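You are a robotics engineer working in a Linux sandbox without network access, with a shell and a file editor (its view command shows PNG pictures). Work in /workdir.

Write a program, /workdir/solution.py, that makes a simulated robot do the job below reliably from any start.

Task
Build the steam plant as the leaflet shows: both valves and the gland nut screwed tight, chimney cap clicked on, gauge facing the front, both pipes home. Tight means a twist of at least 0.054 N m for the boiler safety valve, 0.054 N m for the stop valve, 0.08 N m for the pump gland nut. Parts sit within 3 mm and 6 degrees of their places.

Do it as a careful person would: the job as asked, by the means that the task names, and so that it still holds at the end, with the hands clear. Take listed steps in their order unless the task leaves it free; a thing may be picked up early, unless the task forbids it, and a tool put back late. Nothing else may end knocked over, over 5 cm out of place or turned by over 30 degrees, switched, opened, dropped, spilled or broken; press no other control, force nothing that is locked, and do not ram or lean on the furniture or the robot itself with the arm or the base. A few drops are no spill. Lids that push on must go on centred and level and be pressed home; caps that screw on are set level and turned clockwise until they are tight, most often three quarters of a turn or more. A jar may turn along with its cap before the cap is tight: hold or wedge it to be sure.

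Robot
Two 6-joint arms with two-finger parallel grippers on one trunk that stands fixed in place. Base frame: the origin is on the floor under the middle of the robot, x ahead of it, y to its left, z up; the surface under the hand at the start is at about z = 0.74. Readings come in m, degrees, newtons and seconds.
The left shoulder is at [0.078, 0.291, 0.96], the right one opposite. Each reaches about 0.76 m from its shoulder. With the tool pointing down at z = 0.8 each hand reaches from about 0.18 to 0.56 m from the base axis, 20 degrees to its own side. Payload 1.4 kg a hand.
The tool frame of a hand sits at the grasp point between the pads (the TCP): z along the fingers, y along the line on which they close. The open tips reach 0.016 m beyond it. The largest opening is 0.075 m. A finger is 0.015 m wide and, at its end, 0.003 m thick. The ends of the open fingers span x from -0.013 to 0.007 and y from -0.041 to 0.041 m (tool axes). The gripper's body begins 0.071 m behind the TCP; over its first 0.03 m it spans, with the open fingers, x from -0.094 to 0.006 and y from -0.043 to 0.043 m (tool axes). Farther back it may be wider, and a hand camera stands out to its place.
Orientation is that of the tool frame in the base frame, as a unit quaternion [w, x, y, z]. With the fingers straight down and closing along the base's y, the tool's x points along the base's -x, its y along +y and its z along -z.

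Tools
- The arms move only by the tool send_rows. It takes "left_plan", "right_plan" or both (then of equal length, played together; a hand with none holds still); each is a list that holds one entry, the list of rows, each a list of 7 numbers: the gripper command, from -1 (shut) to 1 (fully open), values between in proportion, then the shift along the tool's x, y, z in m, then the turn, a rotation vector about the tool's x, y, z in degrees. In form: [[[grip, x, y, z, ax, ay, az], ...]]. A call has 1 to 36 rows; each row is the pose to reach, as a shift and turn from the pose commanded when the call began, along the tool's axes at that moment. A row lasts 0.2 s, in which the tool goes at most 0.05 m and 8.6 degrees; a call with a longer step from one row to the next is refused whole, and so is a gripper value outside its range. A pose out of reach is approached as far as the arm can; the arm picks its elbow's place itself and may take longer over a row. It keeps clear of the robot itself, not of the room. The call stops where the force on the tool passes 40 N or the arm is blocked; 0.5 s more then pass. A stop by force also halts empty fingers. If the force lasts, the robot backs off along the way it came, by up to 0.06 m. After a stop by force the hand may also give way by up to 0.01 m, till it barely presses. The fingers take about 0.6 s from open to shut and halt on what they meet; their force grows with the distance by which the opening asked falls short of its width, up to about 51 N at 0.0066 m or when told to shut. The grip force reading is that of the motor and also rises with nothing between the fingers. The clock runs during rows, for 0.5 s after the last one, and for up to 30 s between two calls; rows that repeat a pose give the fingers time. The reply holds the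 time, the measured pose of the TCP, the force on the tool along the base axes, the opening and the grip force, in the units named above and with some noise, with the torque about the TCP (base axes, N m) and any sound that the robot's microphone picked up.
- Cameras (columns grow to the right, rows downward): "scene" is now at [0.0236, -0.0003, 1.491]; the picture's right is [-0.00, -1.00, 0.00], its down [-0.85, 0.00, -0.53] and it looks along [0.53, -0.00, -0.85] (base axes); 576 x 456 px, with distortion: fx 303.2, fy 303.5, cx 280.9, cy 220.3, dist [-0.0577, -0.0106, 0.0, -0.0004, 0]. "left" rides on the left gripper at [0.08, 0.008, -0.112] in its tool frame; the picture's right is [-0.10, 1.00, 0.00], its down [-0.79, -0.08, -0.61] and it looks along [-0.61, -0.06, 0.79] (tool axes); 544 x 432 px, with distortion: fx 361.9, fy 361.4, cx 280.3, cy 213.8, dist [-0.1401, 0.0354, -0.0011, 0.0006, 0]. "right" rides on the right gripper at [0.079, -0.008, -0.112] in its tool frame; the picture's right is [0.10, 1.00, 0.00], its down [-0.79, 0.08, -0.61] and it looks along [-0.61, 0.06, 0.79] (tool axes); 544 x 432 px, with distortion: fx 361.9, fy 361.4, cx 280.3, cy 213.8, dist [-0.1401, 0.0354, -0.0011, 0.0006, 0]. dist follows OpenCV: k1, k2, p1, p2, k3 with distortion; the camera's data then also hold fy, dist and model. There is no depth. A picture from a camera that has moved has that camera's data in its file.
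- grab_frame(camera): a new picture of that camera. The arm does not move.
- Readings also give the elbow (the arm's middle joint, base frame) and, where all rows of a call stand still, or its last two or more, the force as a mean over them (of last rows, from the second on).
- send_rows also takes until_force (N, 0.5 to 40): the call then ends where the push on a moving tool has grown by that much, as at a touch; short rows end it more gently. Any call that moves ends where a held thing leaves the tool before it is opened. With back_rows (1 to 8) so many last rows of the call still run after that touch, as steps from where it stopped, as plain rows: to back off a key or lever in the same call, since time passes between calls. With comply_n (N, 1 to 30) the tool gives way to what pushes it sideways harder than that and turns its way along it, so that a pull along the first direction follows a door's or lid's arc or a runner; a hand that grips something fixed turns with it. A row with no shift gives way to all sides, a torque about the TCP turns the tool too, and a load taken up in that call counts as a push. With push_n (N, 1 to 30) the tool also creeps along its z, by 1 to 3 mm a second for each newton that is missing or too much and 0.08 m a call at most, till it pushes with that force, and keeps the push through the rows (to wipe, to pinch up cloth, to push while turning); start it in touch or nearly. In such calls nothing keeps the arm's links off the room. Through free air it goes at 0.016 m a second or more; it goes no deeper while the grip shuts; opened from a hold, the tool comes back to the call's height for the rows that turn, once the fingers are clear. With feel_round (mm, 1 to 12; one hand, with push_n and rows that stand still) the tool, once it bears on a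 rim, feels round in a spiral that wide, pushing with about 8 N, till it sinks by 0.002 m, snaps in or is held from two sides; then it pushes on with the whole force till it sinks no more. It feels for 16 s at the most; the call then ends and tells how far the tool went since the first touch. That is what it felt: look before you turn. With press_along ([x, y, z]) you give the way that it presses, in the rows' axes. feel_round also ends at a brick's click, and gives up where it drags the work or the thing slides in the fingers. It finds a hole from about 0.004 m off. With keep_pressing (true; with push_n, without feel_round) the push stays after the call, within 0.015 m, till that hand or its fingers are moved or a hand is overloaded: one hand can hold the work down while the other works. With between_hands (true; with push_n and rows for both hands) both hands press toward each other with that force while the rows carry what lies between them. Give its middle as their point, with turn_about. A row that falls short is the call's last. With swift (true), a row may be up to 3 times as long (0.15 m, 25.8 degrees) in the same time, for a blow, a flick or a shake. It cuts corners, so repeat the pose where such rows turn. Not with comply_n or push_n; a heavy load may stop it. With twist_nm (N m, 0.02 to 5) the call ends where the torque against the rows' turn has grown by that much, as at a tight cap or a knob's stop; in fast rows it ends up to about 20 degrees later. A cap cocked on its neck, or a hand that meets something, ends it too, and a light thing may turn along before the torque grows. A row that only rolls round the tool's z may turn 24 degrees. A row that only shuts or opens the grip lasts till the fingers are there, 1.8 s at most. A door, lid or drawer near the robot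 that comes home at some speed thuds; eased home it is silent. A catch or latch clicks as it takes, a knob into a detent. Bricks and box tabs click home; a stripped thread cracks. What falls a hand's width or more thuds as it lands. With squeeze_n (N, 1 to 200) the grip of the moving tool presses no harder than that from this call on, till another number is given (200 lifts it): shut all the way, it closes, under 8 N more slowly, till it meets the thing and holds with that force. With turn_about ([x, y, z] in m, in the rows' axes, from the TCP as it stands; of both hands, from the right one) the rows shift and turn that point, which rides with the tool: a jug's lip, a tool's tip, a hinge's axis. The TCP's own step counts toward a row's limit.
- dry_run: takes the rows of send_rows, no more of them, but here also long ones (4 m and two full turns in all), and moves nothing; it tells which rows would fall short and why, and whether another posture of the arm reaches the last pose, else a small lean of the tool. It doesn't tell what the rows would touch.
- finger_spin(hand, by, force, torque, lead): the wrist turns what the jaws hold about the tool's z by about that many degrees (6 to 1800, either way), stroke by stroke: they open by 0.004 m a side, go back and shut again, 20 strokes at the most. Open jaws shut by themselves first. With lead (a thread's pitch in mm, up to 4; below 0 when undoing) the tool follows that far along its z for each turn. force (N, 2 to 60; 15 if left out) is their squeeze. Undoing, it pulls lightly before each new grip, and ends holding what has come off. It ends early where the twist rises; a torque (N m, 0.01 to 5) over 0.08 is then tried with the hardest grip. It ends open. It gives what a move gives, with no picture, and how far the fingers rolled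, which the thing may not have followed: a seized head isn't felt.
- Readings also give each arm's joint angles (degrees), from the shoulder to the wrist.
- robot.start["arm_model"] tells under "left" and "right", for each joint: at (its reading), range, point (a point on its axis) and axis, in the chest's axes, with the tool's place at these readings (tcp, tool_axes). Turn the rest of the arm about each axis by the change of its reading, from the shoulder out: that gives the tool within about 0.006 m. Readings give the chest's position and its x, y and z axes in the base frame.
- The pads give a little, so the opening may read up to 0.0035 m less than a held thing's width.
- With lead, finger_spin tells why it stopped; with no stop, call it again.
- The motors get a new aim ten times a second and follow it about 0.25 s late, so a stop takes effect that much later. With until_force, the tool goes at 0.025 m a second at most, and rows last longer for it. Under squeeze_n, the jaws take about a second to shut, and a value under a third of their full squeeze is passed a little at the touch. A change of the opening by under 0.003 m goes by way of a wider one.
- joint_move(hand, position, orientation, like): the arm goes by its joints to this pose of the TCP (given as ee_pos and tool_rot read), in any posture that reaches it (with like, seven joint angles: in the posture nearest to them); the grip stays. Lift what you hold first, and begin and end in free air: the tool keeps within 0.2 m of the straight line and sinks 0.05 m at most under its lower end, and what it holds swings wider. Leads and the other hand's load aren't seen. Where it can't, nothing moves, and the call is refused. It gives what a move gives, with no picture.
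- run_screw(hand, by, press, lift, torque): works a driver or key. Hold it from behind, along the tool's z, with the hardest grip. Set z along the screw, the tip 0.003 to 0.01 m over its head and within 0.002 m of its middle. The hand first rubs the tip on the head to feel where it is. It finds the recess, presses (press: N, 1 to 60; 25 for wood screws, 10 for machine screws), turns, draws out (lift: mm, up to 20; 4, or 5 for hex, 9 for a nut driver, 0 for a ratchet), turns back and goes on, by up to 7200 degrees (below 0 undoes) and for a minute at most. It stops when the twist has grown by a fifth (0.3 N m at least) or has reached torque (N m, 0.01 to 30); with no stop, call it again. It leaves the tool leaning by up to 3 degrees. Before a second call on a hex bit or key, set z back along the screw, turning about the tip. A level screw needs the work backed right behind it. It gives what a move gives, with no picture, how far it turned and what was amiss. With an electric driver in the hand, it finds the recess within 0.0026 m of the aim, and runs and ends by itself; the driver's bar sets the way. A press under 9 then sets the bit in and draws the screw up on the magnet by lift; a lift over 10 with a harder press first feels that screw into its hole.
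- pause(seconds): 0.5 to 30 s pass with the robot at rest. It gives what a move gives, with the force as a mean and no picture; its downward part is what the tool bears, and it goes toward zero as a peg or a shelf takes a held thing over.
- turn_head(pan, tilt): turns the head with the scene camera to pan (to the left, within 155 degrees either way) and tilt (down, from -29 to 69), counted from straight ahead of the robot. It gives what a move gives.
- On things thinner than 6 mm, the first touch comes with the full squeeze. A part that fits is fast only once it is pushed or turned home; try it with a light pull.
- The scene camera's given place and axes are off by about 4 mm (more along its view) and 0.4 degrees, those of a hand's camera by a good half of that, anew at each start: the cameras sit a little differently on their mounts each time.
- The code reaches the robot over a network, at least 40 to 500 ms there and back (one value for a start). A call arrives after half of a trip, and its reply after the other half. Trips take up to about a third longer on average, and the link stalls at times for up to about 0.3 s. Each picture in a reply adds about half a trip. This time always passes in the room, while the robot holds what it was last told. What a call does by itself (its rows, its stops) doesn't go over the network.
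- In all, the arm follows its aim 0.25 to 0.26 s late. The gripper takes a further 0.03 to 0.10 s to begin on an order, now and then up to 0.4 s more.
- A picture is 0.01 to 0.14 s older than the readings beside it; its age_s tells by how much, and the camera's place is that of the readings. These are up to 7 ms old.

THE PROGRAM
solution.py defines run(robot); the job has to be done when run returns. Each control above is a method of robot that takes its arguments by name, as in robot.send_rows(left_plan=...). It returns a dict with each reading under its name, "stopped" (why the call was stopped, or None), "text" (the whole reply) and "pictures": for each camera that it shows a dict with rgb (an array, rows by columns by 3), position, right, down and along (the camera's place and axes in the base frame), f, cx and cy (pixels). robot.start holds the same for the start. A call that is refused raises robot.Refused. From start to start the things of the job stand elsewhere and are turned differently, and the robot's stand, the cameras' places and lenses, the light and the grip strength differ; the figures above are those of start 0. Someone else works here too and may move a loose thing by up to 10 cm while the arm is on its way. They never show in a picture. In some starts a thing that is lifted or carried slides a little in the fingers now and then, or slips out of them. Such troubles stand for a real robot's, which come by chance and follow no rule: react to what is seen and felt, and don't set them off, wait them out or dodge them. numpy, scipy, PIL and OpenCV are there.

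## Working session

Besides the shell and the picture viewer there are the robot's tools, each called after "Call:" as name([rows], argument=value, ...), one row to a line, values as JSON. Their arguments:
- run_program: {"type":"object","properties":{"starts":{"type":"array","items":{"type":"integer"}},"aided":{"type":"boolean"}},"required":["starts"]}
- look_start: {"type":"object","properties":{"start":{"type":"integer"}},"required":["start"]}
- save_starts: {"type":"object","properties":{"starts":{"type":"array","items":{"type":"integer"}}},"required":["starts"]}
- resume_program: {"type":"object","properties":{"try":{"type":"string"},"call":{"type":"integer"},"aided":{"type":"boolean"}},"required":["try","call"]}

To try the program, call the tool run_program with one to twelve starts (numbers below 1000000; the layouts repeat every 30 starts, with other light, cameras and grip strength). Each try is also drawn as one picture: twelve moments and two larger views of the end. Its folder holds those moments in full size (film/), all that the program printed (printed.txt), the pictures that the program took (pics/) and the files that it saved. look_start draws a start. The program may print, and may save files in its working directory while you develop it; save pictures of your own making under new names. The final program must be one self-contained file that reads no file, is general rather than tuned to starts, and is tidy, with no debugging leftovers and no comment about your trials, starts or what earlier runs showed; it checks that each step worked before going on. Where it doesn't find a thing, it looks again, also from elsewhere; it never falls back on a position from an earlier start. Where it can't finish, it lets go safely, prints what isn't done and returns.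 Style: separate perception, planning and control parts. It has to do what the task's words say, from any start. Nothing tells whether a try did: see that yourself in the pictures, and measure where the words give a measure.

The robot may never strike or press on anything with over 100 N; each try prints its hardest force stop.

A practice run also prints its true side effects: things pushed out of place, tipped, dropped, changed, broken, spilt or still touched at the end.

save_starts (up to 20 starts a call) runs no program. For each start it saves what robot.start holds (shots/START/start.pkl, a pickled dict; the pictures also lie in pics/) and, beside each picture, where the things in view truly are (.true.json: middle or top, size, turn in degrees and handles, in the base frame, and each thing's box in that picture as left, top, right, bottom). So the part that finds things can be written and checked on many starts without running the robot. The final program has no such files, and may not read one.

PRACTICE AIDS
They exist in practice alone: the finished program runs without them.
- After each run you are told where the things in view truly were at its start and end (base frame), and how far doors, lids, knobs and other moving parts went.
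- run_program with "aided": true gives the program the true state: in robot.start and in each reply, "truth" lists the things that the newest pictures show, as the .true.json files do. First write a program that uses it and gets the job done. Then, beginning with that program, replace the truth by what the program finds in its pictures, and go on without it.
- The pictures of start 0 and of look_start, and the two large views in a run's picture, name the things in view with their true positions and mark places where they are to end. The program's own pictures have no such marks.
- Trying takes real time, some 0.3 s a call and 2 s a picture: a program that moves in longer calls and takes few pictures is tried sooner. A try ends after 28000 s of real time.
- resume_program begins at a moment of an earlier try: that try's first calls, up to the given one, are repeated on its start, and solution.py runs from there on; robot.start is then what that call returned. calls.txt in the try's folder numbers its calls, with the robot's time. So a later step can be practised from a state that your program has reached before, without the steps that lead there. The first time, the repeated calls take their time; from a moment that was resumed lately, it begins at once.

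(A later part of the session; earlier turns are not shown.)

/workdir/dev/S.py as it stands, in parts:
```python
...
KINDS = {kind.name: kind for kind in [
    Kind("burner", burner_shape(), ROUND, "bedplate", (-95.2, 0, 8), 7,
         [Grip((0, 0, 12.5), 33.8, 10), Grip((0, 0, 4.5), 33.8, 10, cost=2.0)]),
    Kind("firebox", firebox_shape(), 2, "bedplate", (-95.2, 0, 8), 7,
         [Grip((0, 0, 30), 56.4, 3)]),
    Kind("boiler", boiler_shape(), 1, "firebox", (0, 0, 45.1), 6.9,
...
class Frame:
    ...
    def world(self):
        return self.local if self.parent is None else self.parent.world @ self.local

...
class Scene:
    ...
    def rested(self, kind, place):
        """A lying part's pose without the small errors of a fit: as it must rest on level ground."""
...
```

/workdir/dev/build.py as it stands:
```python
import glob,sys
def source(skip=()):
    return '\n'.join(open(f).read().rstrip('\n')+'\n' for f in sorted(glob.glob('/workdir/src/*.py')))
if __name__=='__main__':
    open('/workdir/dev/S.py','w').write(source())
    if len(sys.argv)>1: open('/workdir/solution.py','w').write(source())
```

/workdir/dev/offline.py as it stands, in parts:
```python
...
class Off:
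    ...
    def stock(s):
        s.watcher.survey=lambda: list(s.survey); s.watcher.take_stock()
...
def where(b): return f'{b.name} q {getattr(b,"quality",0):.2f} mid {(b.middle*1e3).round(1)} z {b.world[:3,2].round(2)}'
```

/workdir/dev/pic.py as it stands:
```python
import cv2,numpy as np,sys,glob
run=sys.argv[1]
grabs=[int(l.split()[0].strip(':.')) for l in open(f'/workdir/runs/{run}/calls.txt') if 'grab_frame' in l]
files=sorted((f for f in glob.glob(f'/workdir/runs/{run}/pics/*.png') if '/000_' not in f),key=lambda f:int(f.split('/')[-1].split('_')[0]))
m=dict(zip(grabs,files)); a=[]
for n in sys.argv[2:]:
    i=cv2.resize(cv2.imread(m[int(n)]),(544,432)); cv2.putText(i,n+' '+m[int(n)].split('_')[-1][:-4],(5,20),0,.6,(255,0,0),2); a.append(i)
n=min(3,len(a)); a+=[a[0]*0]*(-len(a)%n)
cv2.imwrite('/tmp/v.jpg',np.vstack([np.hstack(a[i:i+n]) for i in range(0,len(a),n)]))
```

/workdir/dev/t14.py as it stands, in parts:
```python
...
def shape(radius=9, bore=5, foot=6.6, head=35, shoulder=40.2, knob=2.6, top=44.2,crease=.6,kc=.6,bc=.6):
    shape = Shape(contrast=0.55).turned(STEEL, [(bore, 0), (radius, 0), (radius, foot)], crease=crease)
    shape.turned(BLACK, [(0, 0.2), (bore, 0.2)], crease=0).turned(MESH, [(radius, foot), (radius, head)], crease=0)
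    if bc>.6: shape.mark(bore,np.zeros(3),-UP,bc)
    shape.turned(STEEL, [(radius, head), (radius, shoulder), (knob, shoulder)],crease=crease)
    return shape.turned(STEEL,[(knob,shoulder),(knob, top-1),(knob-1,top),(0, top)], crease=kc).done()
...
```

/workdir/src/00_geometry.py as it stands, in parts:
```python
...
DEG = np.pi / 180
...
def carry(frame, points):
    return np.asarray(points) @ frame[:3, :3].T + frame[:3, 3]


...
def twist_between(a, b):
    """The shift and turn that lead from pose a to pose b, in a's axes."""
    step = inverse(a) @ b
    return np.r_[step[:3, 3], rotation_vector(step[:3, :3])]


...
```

```bash
cd /workdir/dev; (./py g225.py | grep "cost" | cut -c1-200 > /tmp/g.txt &) ; ls ../shots | tr '\n' ' '; cat > r2.py <<'EOF'
from offline import *
import sys
for run in sys.argv[1:]:
    O=Off(run); O.stock(); sc=O.scene
    for b in sc.parts.values():
        if abs(b.world[2,2])<.8:
            r=sc.rested(KINDS[b.name],b.local); tw=twist_between(b.local,r)
            print(run,where(b),'snap' if r is not b.local else 'kept','deg',(np.linalg.norm(tw[3:])/DEG).round(1),'dmid',((carry(r,b.shape.middle)-b.middle)*1e3).round(1),flush=True)
EOF
timeout 500 ./py r2.py 035_start215 035_start235 035_start211 2>&1 | tail -20; cat /tmp/g.txt
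```

```text
0 1 10 11 118 12 13 14 148 15 151 16 17 171 18 180 183 184 187 188 189 19 191 2 20 202 203 204 208 209 21 211 212 215 216 219 22 220 222 223 225 23 231 235 236 238 24 25 26 27 28 29 3 30 31 32 33 34 35 36 37 38 39 4 5 6 7 8 9 035_start235 ram q 0.97 mid [ 279.5 -128.8  754.9] z [-0.95 -0.32 -0.06] kept deg 0.0 dmid [0. 0. 0.]
035_start235 safety valve q 1.07 mid [382.2 356.6 757.3] z [-0.21  0.98  0.03] snap deg 1.5 dmid [ 0.   0.  -0.5]
035_start211 ram q 0.83 mid [ 482.9 -253.   758.5] z [1.   0.02 0.08] snap deg 0.3 dmid [ 0.   0.  -0.9]
035_start211 strainer q 0.92 mid [ 355.  -290.   748.4] z [-1.   -0.02  0.  ] snap deg 0.2 dmid [ 0.  -0.   0.6]
035_start211 safety valve q 1.05 mid [523.3 155.4 757.1] z [ 0.7  -0.71  0.  ] snap deg 0.2 dmid [ 0.   0.  -0.3]
start right cost 21.1 w 0.0116 final False to [ 0.35 -0.25  0.76] [ 0. -1.  0.] [0. 0. 1.] tool z [ 0. -0. -1.] x [ 0.23 -0.97  0.  ] origin min [8.46 2.57]
294 right cost 21.1 w 0.0116 final False to [ 0.35 -0.25  0.76] [ 0. -1.  0.] [0. 0. 1.] tool z [ 0. -0. -1.] x [ 0.24 -0.97  0.  ] origin min [8.45 2.57]
297 right cost 21.11 w 0.0116 final False to [ 0.35 -0.25  0.76] [ 0. -1.  0.] [0. 0. 1.] tool z [ 0. -0. -1.] x [ 0.26 -0.97  0.  ] origin min [8.43 2.58]
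315 right cost 12.0 w 0.031 final False to [0.33 0.09 0.75] [-0.  0.  1.] [-0.5  -0.87 -0.  ] tool z [-0.01  0.64 -0.77] x [-0.01  0.77  0.64] origin min [7.64 0.63]
317 right cost 11.99 w 0.031 final False to [0.33 0.09 0.75] [-0.  0.  1.] [-0.5  -0.87 -0.  ] tool z [-0.01  0.64 -0.77] x [-0.02  0.77  0.64] origin min [7.61 0.63]
319 right cost 12.0 w 0.031 final False to [0.33 0.09 0.75] [-0.  0.  1.] [-0.5  -0.87 -0.  ] tool z [-0.    0.64 -0.77] x [-0.    0.77  0.64] origin min [7.55 0.62]
325 right cost 12.0 w 0.031 final False to [0.33 0.09 0.75] [-0.  0.  1.] [-0.5  -0.87 -0.  ] tool z [-0.01  0.64 -0.77] x [-0.01  0.77  0.64] origin min [7.66 0.63]
327 right cost 11.99 w 0.031 final False to [0.33 0.09 0.75] [-0.  0.  1.] [-0.5  -0.87 -0.  ] tool z [-0.02  0.64 -0.77] x [-0.02  0.77  0.64] origin min [7.63 0.63]
348 right cost 11.98 w 0.031 final False to [0.33 0.09 0.75] [-0.  0.  1.] [-0.5  -0.87 -0.  ] tool z [-0.03  0.64 -0.77] x [-0.03  0.77  0.64] origin min [7.52 0.64]
350 right cost 11.99 w 0.031 final False to [0.33 0.09 0.75] [-0.  0.  1.] [-0.5  -0.87 -0.  ] tool z [-0.02  0.64 -0.77] x [-0.02  0.77  0.64] origin min [7.5  0.63]
352 right cost 11.99 w 0.031 final False to [0.33 0.09 0.75] [-0.  0.  1.] [-0.5  -0.87 -0.  ] tool z [-0.02  0.64 -0.77] x [-0.02  0.77  0.64] origin min [7.46 0.63]
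368 right cost 12.02 w 0.031 final False to [0.33 0.09 0.75] [-0.  0.  1.] [-0.5  -0.87 -0.  ] tool z [ 0.02  0.64 -0.77] x [0.02 0.77 0.64] origin min [7.57 0.61]
370 right cost 12.04 w 0.031 final False to [0.33 0.09 0.75] [-0.  0.  1.] [-0.5  -0.87 -0.  ] tool z [ 0.03  0.64 -0.77] x [0.03 0.77 0.64] origin min [7.57 0.6 ]
372 right cost 12.03 w 0.031 final False to [0.33 0.09 0.75] [-0.  0.  1.] [-0.5  -0.87 -0.  ] tool z [ 0.02  0.64 -0.77] x [0.03 0.77 0.64] origin min [7.51 0.6 ]
378 right cost 12.03 w 0.031 final False to [0.33 0.09 0.75] [-0.  0.  1.] [-0.5  -0.87 -0.  ] tool z [ 0.03  0.64 -0.77] x [0.03 0.77 0.64] origin min [7.55 0.6 ]
380 right cost 12.04 w 0.031 final False to [0.33 0.09 0.75] [-0.  0.  1.] [-0.5  -0.87 -0.  ] tool z [ 0.03  0.64 -0.77] x [0.04 0.77 0.64] origin min [7.5 0.6]
396 right cost 12.02 w 0.031 final False to [0.33 0.09 0.75] [-0.  0.  1.] [-0.5  -0.87 -0.  ] tool z [ 0.02  0.64 -0.77] x [0.02 0.77 0.64] origin min [7.6  0.61]
398 right cost 12.03 w 0.031 final False to [0.33 0.09 0.75] [-0.  0.  1.] [-0.5  -0.87 -0.  ] tool z [ 0.03  0.64 -0.77] x [0.03 0.77 0.64] origin min [7.58 0.6 ]
401 right cost 12.03 w 0.031 final False to [0.33 0.09 0.75] [-0.  0.  1.] [-0.5  -0.87 -0.  ] tool z [ 0.02  0.64 -0.77] x [0.03 0.77 0.64] origin min [7.62 0.61]
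403 right cost 12.03 w 0.031 final False to [0.33 0.09 0.75] [-0.  0.  1.] [-0.5  -0.87 -0.  ] tool z [ 0.02  0.64 -0.77] x [0.03 0.77 0.64] origin min [7.53 0.6 ]
```

Call:
save_starts(starts=[224,226,227,228,229,234,241,245])

```text
shots/224: start.pkl, pics/000_scene.true.json, pics/000_right.true.json, pics/000_left.true.json
shots/226: start.pkl, pics/000_scene.true.json, pics/000_right.true.json, pics/000_left.true.json
shots/227: start.pkl, pics/000_scene.true.json, pics/000_right.true.json, pics/000_left.true.json
shots/228: start.pkl, pics/000_scene.true.json, pics/000_right.true.json, pics/000_left.true.json
shots/229: start.pkl, pics/000_scene.true.json, pics/000_right.true.json, pics/000_left.true.json
shots/234: start.pkl, pics/000_scene.true.json, pics/000_right.true.json, pics/000_left.true.json
shots/241: start.pkl, pics/000_scene.true.json, pics/000_right.true.json, pics/000_left.true.json
shots/245: start.pkl, pics/000_scene.true.json, pics/000_right.true.json, pics/000_left.true.json
```

```bash
cd /workdir; cat runs/039_start241/printed.txt; grep -n turn_head runs/039_start241/calls.txt | cut -d: -f2 | tr '\n' ';'; echo; grep grab_frame runs/039_start241/calls.txt | awk '{printf "%s ", $1}' | cut -c1-1500
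```

```text
trouble: the safety valve lies otherwise than planned
trouble: the gauge lies otherwise than planned
trouble: the left arm does not reach
trouble: the strainer is not where it was
trouble: the strainer is not where it was
trouble: the strainer is not where it was
the steam plant is built
3 5.9 s turn_head;35 56.6 s turn_head;37 58.8 s turn_head;670 1067.1 s turn_head;699 1116.9 s turn_head;701 1119.2 s turn_head;716 1171.8 s turn_head;750 1230.6 s turn_head;752 1233.1 s turn_head;785 1319.7 s turn_head;
4 6 8 10 12 14 16 18 21 23 25 27 29 31 33 36 38 40 42 51 52 59 60 66 67 69 71 83 84 93 94 99 100 102 104 118 119 126 127 131 132 137 138 140 142 150 152 153 161 163 169 171 181 182 188 189 195 255 268 269 274 275 277 279 291 292 299 300 306 401 402 407 408 410 412 418 420 429 430 433 435 438 439 444 445 447 448 451 452 459 461 472 473 481 482 487 488 492 494 507 508 517 518 523 524 526 528 537 538 551 552 554 556 573 574 581 582 587 588 590 592 602 603 610 612 621 622 630 631 636 637 639 641 650 651 659 661 663 666 668 671 673 675 677 679 681 684 687 689 691 693 695 697 700 702 704 707 709 712 714 717 719 721 723 725 727 729 731 733 736 738 740 742 744 746 748 751 753 755 757 765 766 773 776 778 781 783 786 788 790 801 803 804 812 814 823 824 832 845 846 848 850 858 859 864 865 871 966 967 972 973 975 977 986 987 994 995 1002 1003 1006 1008 1019 1020 1022 1024 1025 1030 1031 1041 1042 1047 1048 1051 1053 1065 1066 1074 1075 1080 1081 1084 1086 1097 1098 1107 1108 1113 1114 1116 1118 1120 1122 
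```

View /workdir/runs/039_start241/film.png

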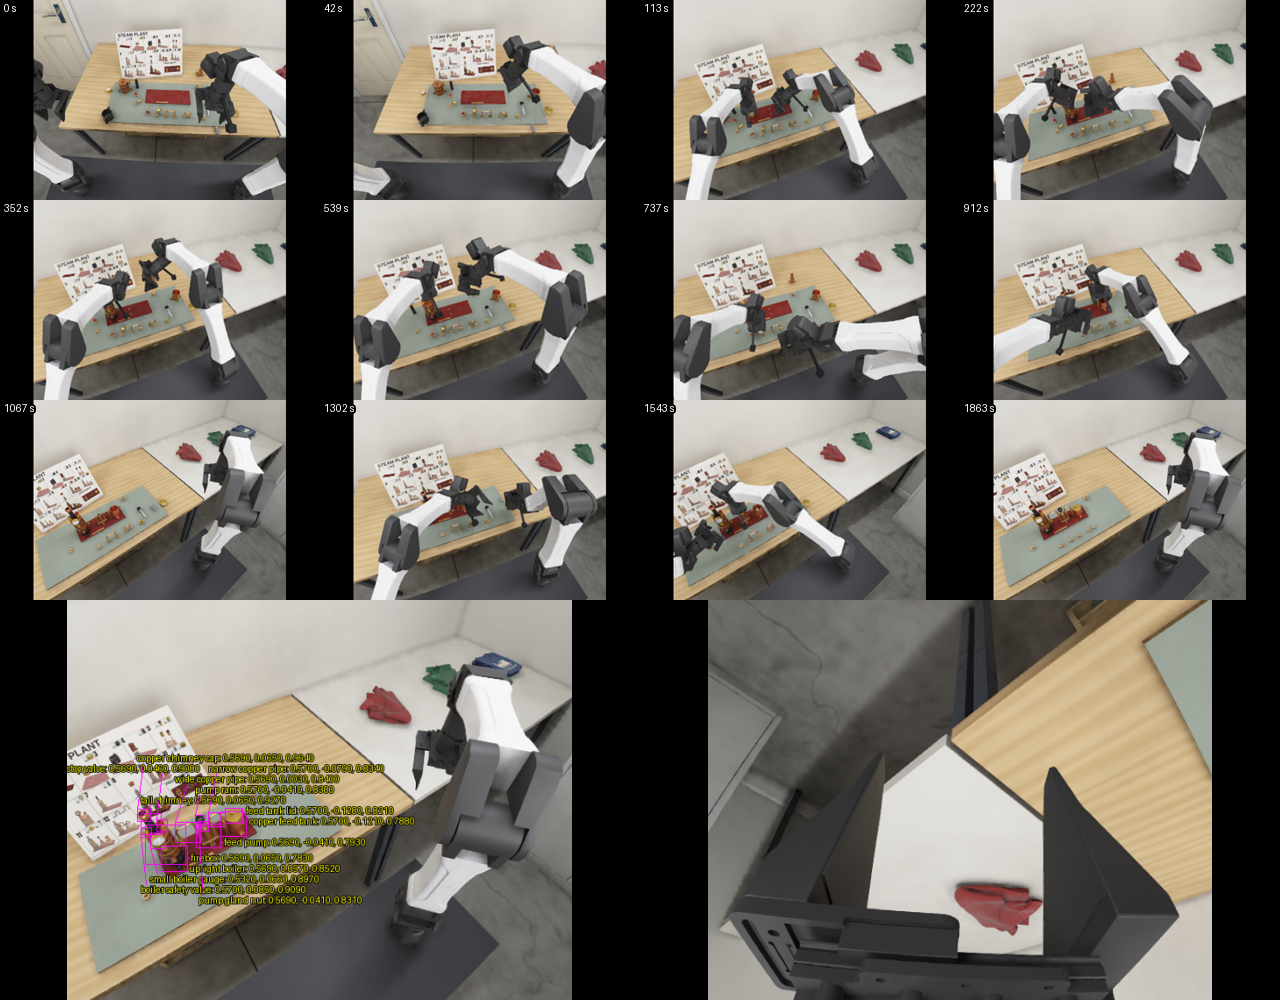

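```bash
cd /workdir; python3 dev/pic.py 039_start241 659 704 707 755 757 765 773 788 790
```

```text
(no output)
```

View /tmp/v.jpg

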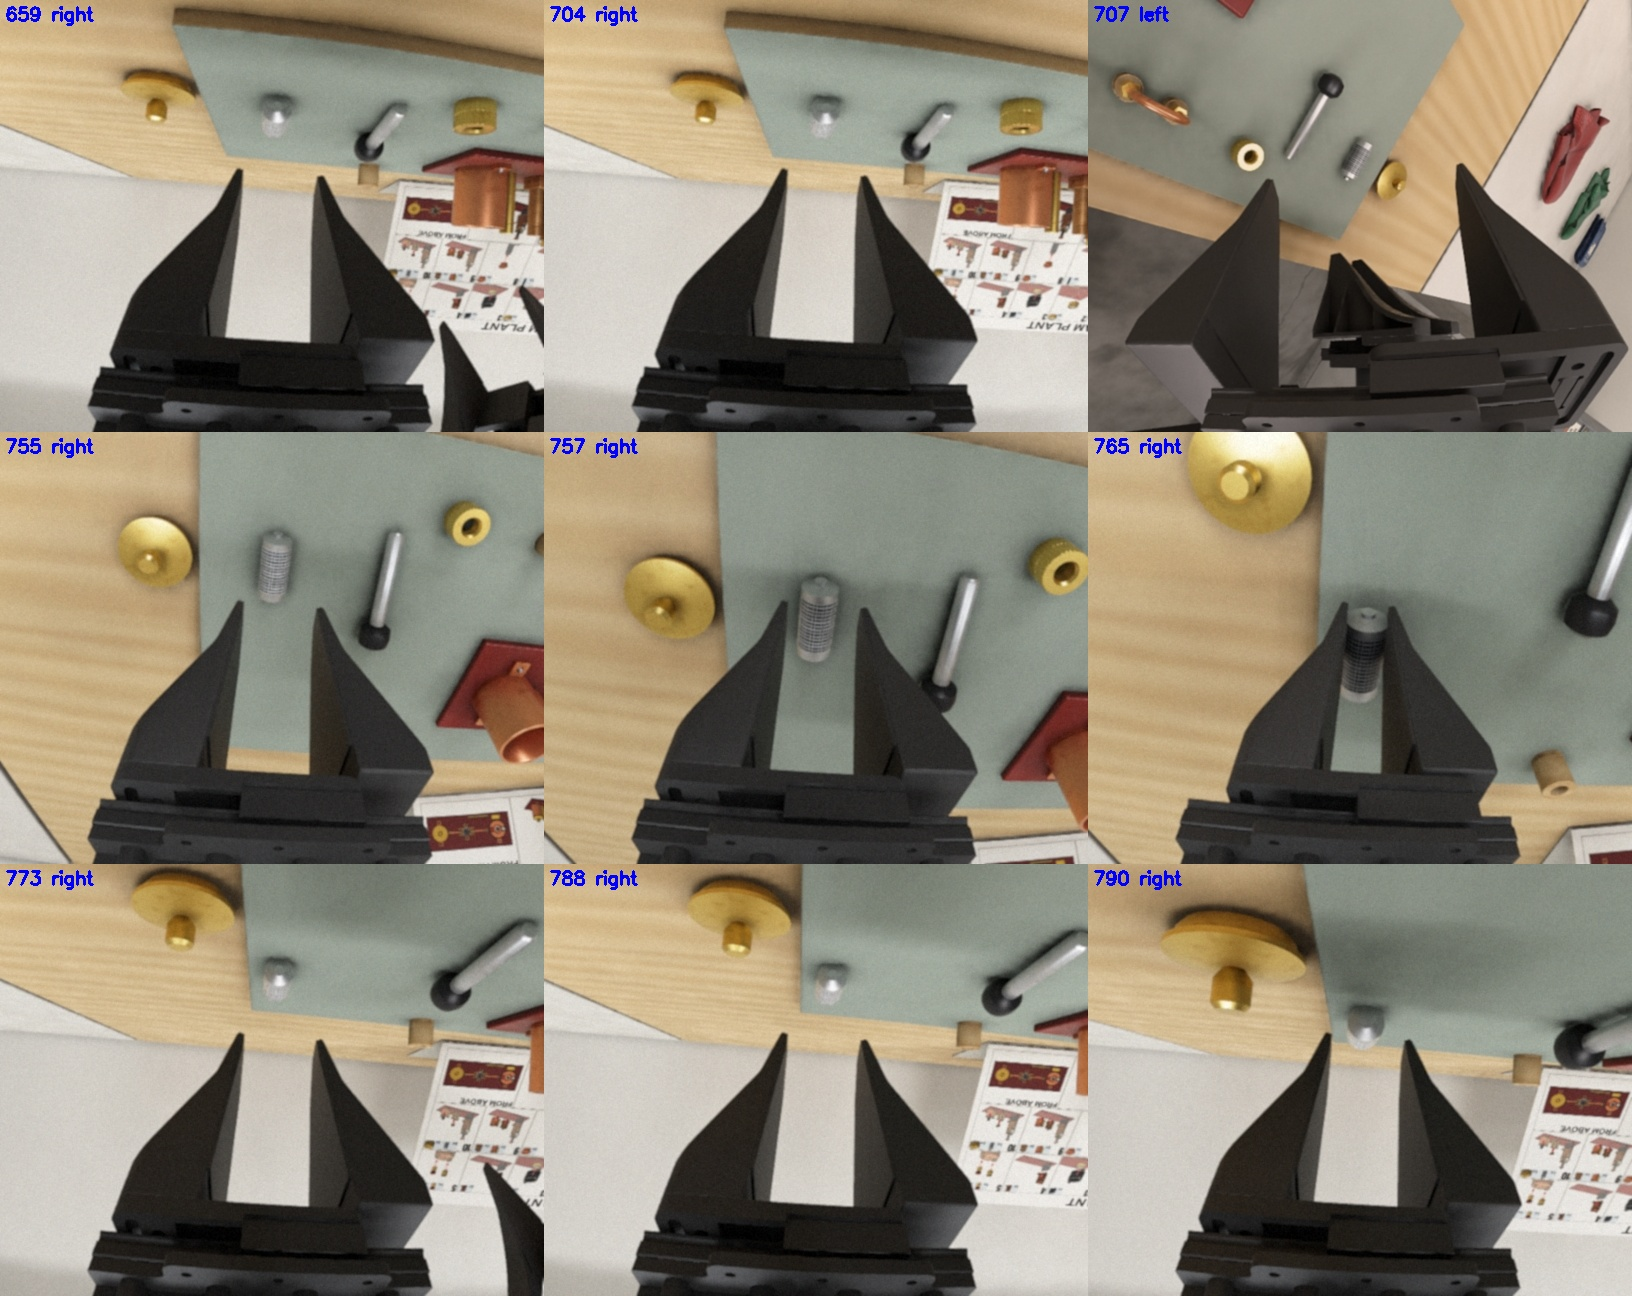

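```bash
cd /workdir; python3 dev/build.py x; python3 -m py_compile solution.py && echo compiled; awk 'length>120' solution.py | wc -l; diff /tmp/sol_039.py solution.py; cp solution.py /tmp/sol_040.py; rm -rf /tmp/src_040; cp -r src /tmp/src_040
```

```text
compiled
0
87a88,92
> def differ(one, other, distance, angle):
>     twist = twist_between(one, other)
>     return np.linalg.norm(twist[:3]) > distance or np.linalg.norm(twist[3:]) > angle
> 
> 
1285a1291,1293
>     def is_level(self, shape, place):
>         return np.ptp(self.ground(carry(place, shape.hull))) < MM and not self.is_perched(shape, place)
> 
1296a1305,1315
>     def rested(self, kind, place):
>         """A lying part's pose without the small errors of a fit: as it must rest on level ground."""
>         if abs(place[2, 2]) > 0.8 or not self.is_level(kind.shape, place):
>             return place
>         ups = [rest[2, :3] for rest in resting_poses(kind)]
>         spins = kind.twins if kind.symmetry != ROUND else [turn(UP, heading(place[2]) + np.pi)]
>         up = max((carry(place @ spin, up) - place[:3, 3] for up in ups for spin in spins), key=lambda up: up[2])
>         middle = carry(place, kind.shape.middle)
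>         righted = self.set_down(kind.shape, shift(*middle) @ pose(align(up, UP)) @ shift(*-middle) @ place)
>         return place if differ(righted, place, 5 * MM, 6 * DEG) else righted
> 
1406,1408c1425
<     level = (np.ptp(scene.ground(carry(body.world, body.shape.hull))) < MM
<              and not scene.is_perched(body.shape, body.local))
<     is_held = scene.holder_of(body.shape, body.local)
---
>     level, is_held = scene.is_level(body.shape, body.local), scene.holder_of(body.shape, body.local)
2265a2283
>         body.local = self.scene.rested(self.kind, body.local)
2421,2425d2438
< def differ(one, other, distance, angle):
<     twist = twist_between(one, other)
<     return np.linalg.norm(twist[:3]) > distance or np.linalg.norm(twist[3:]) > angle
< 
< 
3182c3195,3196
<             if differ(planned @ grip, grasp(), 9 * MM, 8 * DEG) or self.is_tighter(grasp(), planned @ grip, opening):
---
>             seen = self.scene.rested(self.kind, self.respin(body.local, planned)) @ grip
>             if differ(planned @ grip, seen, 9 * MM, 8 * DEG) or self.is_tighter(seen, planned @ grip, opening):
3433c3447
< MOST_LEGS, MOST_DEAD_ENDS, MOST_REPAIRS = 14, 3, 6
---
> MOST_LEGS, MOST_DEAD_ENDS, MOST_REPAIRS = 20, 3, 6
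```

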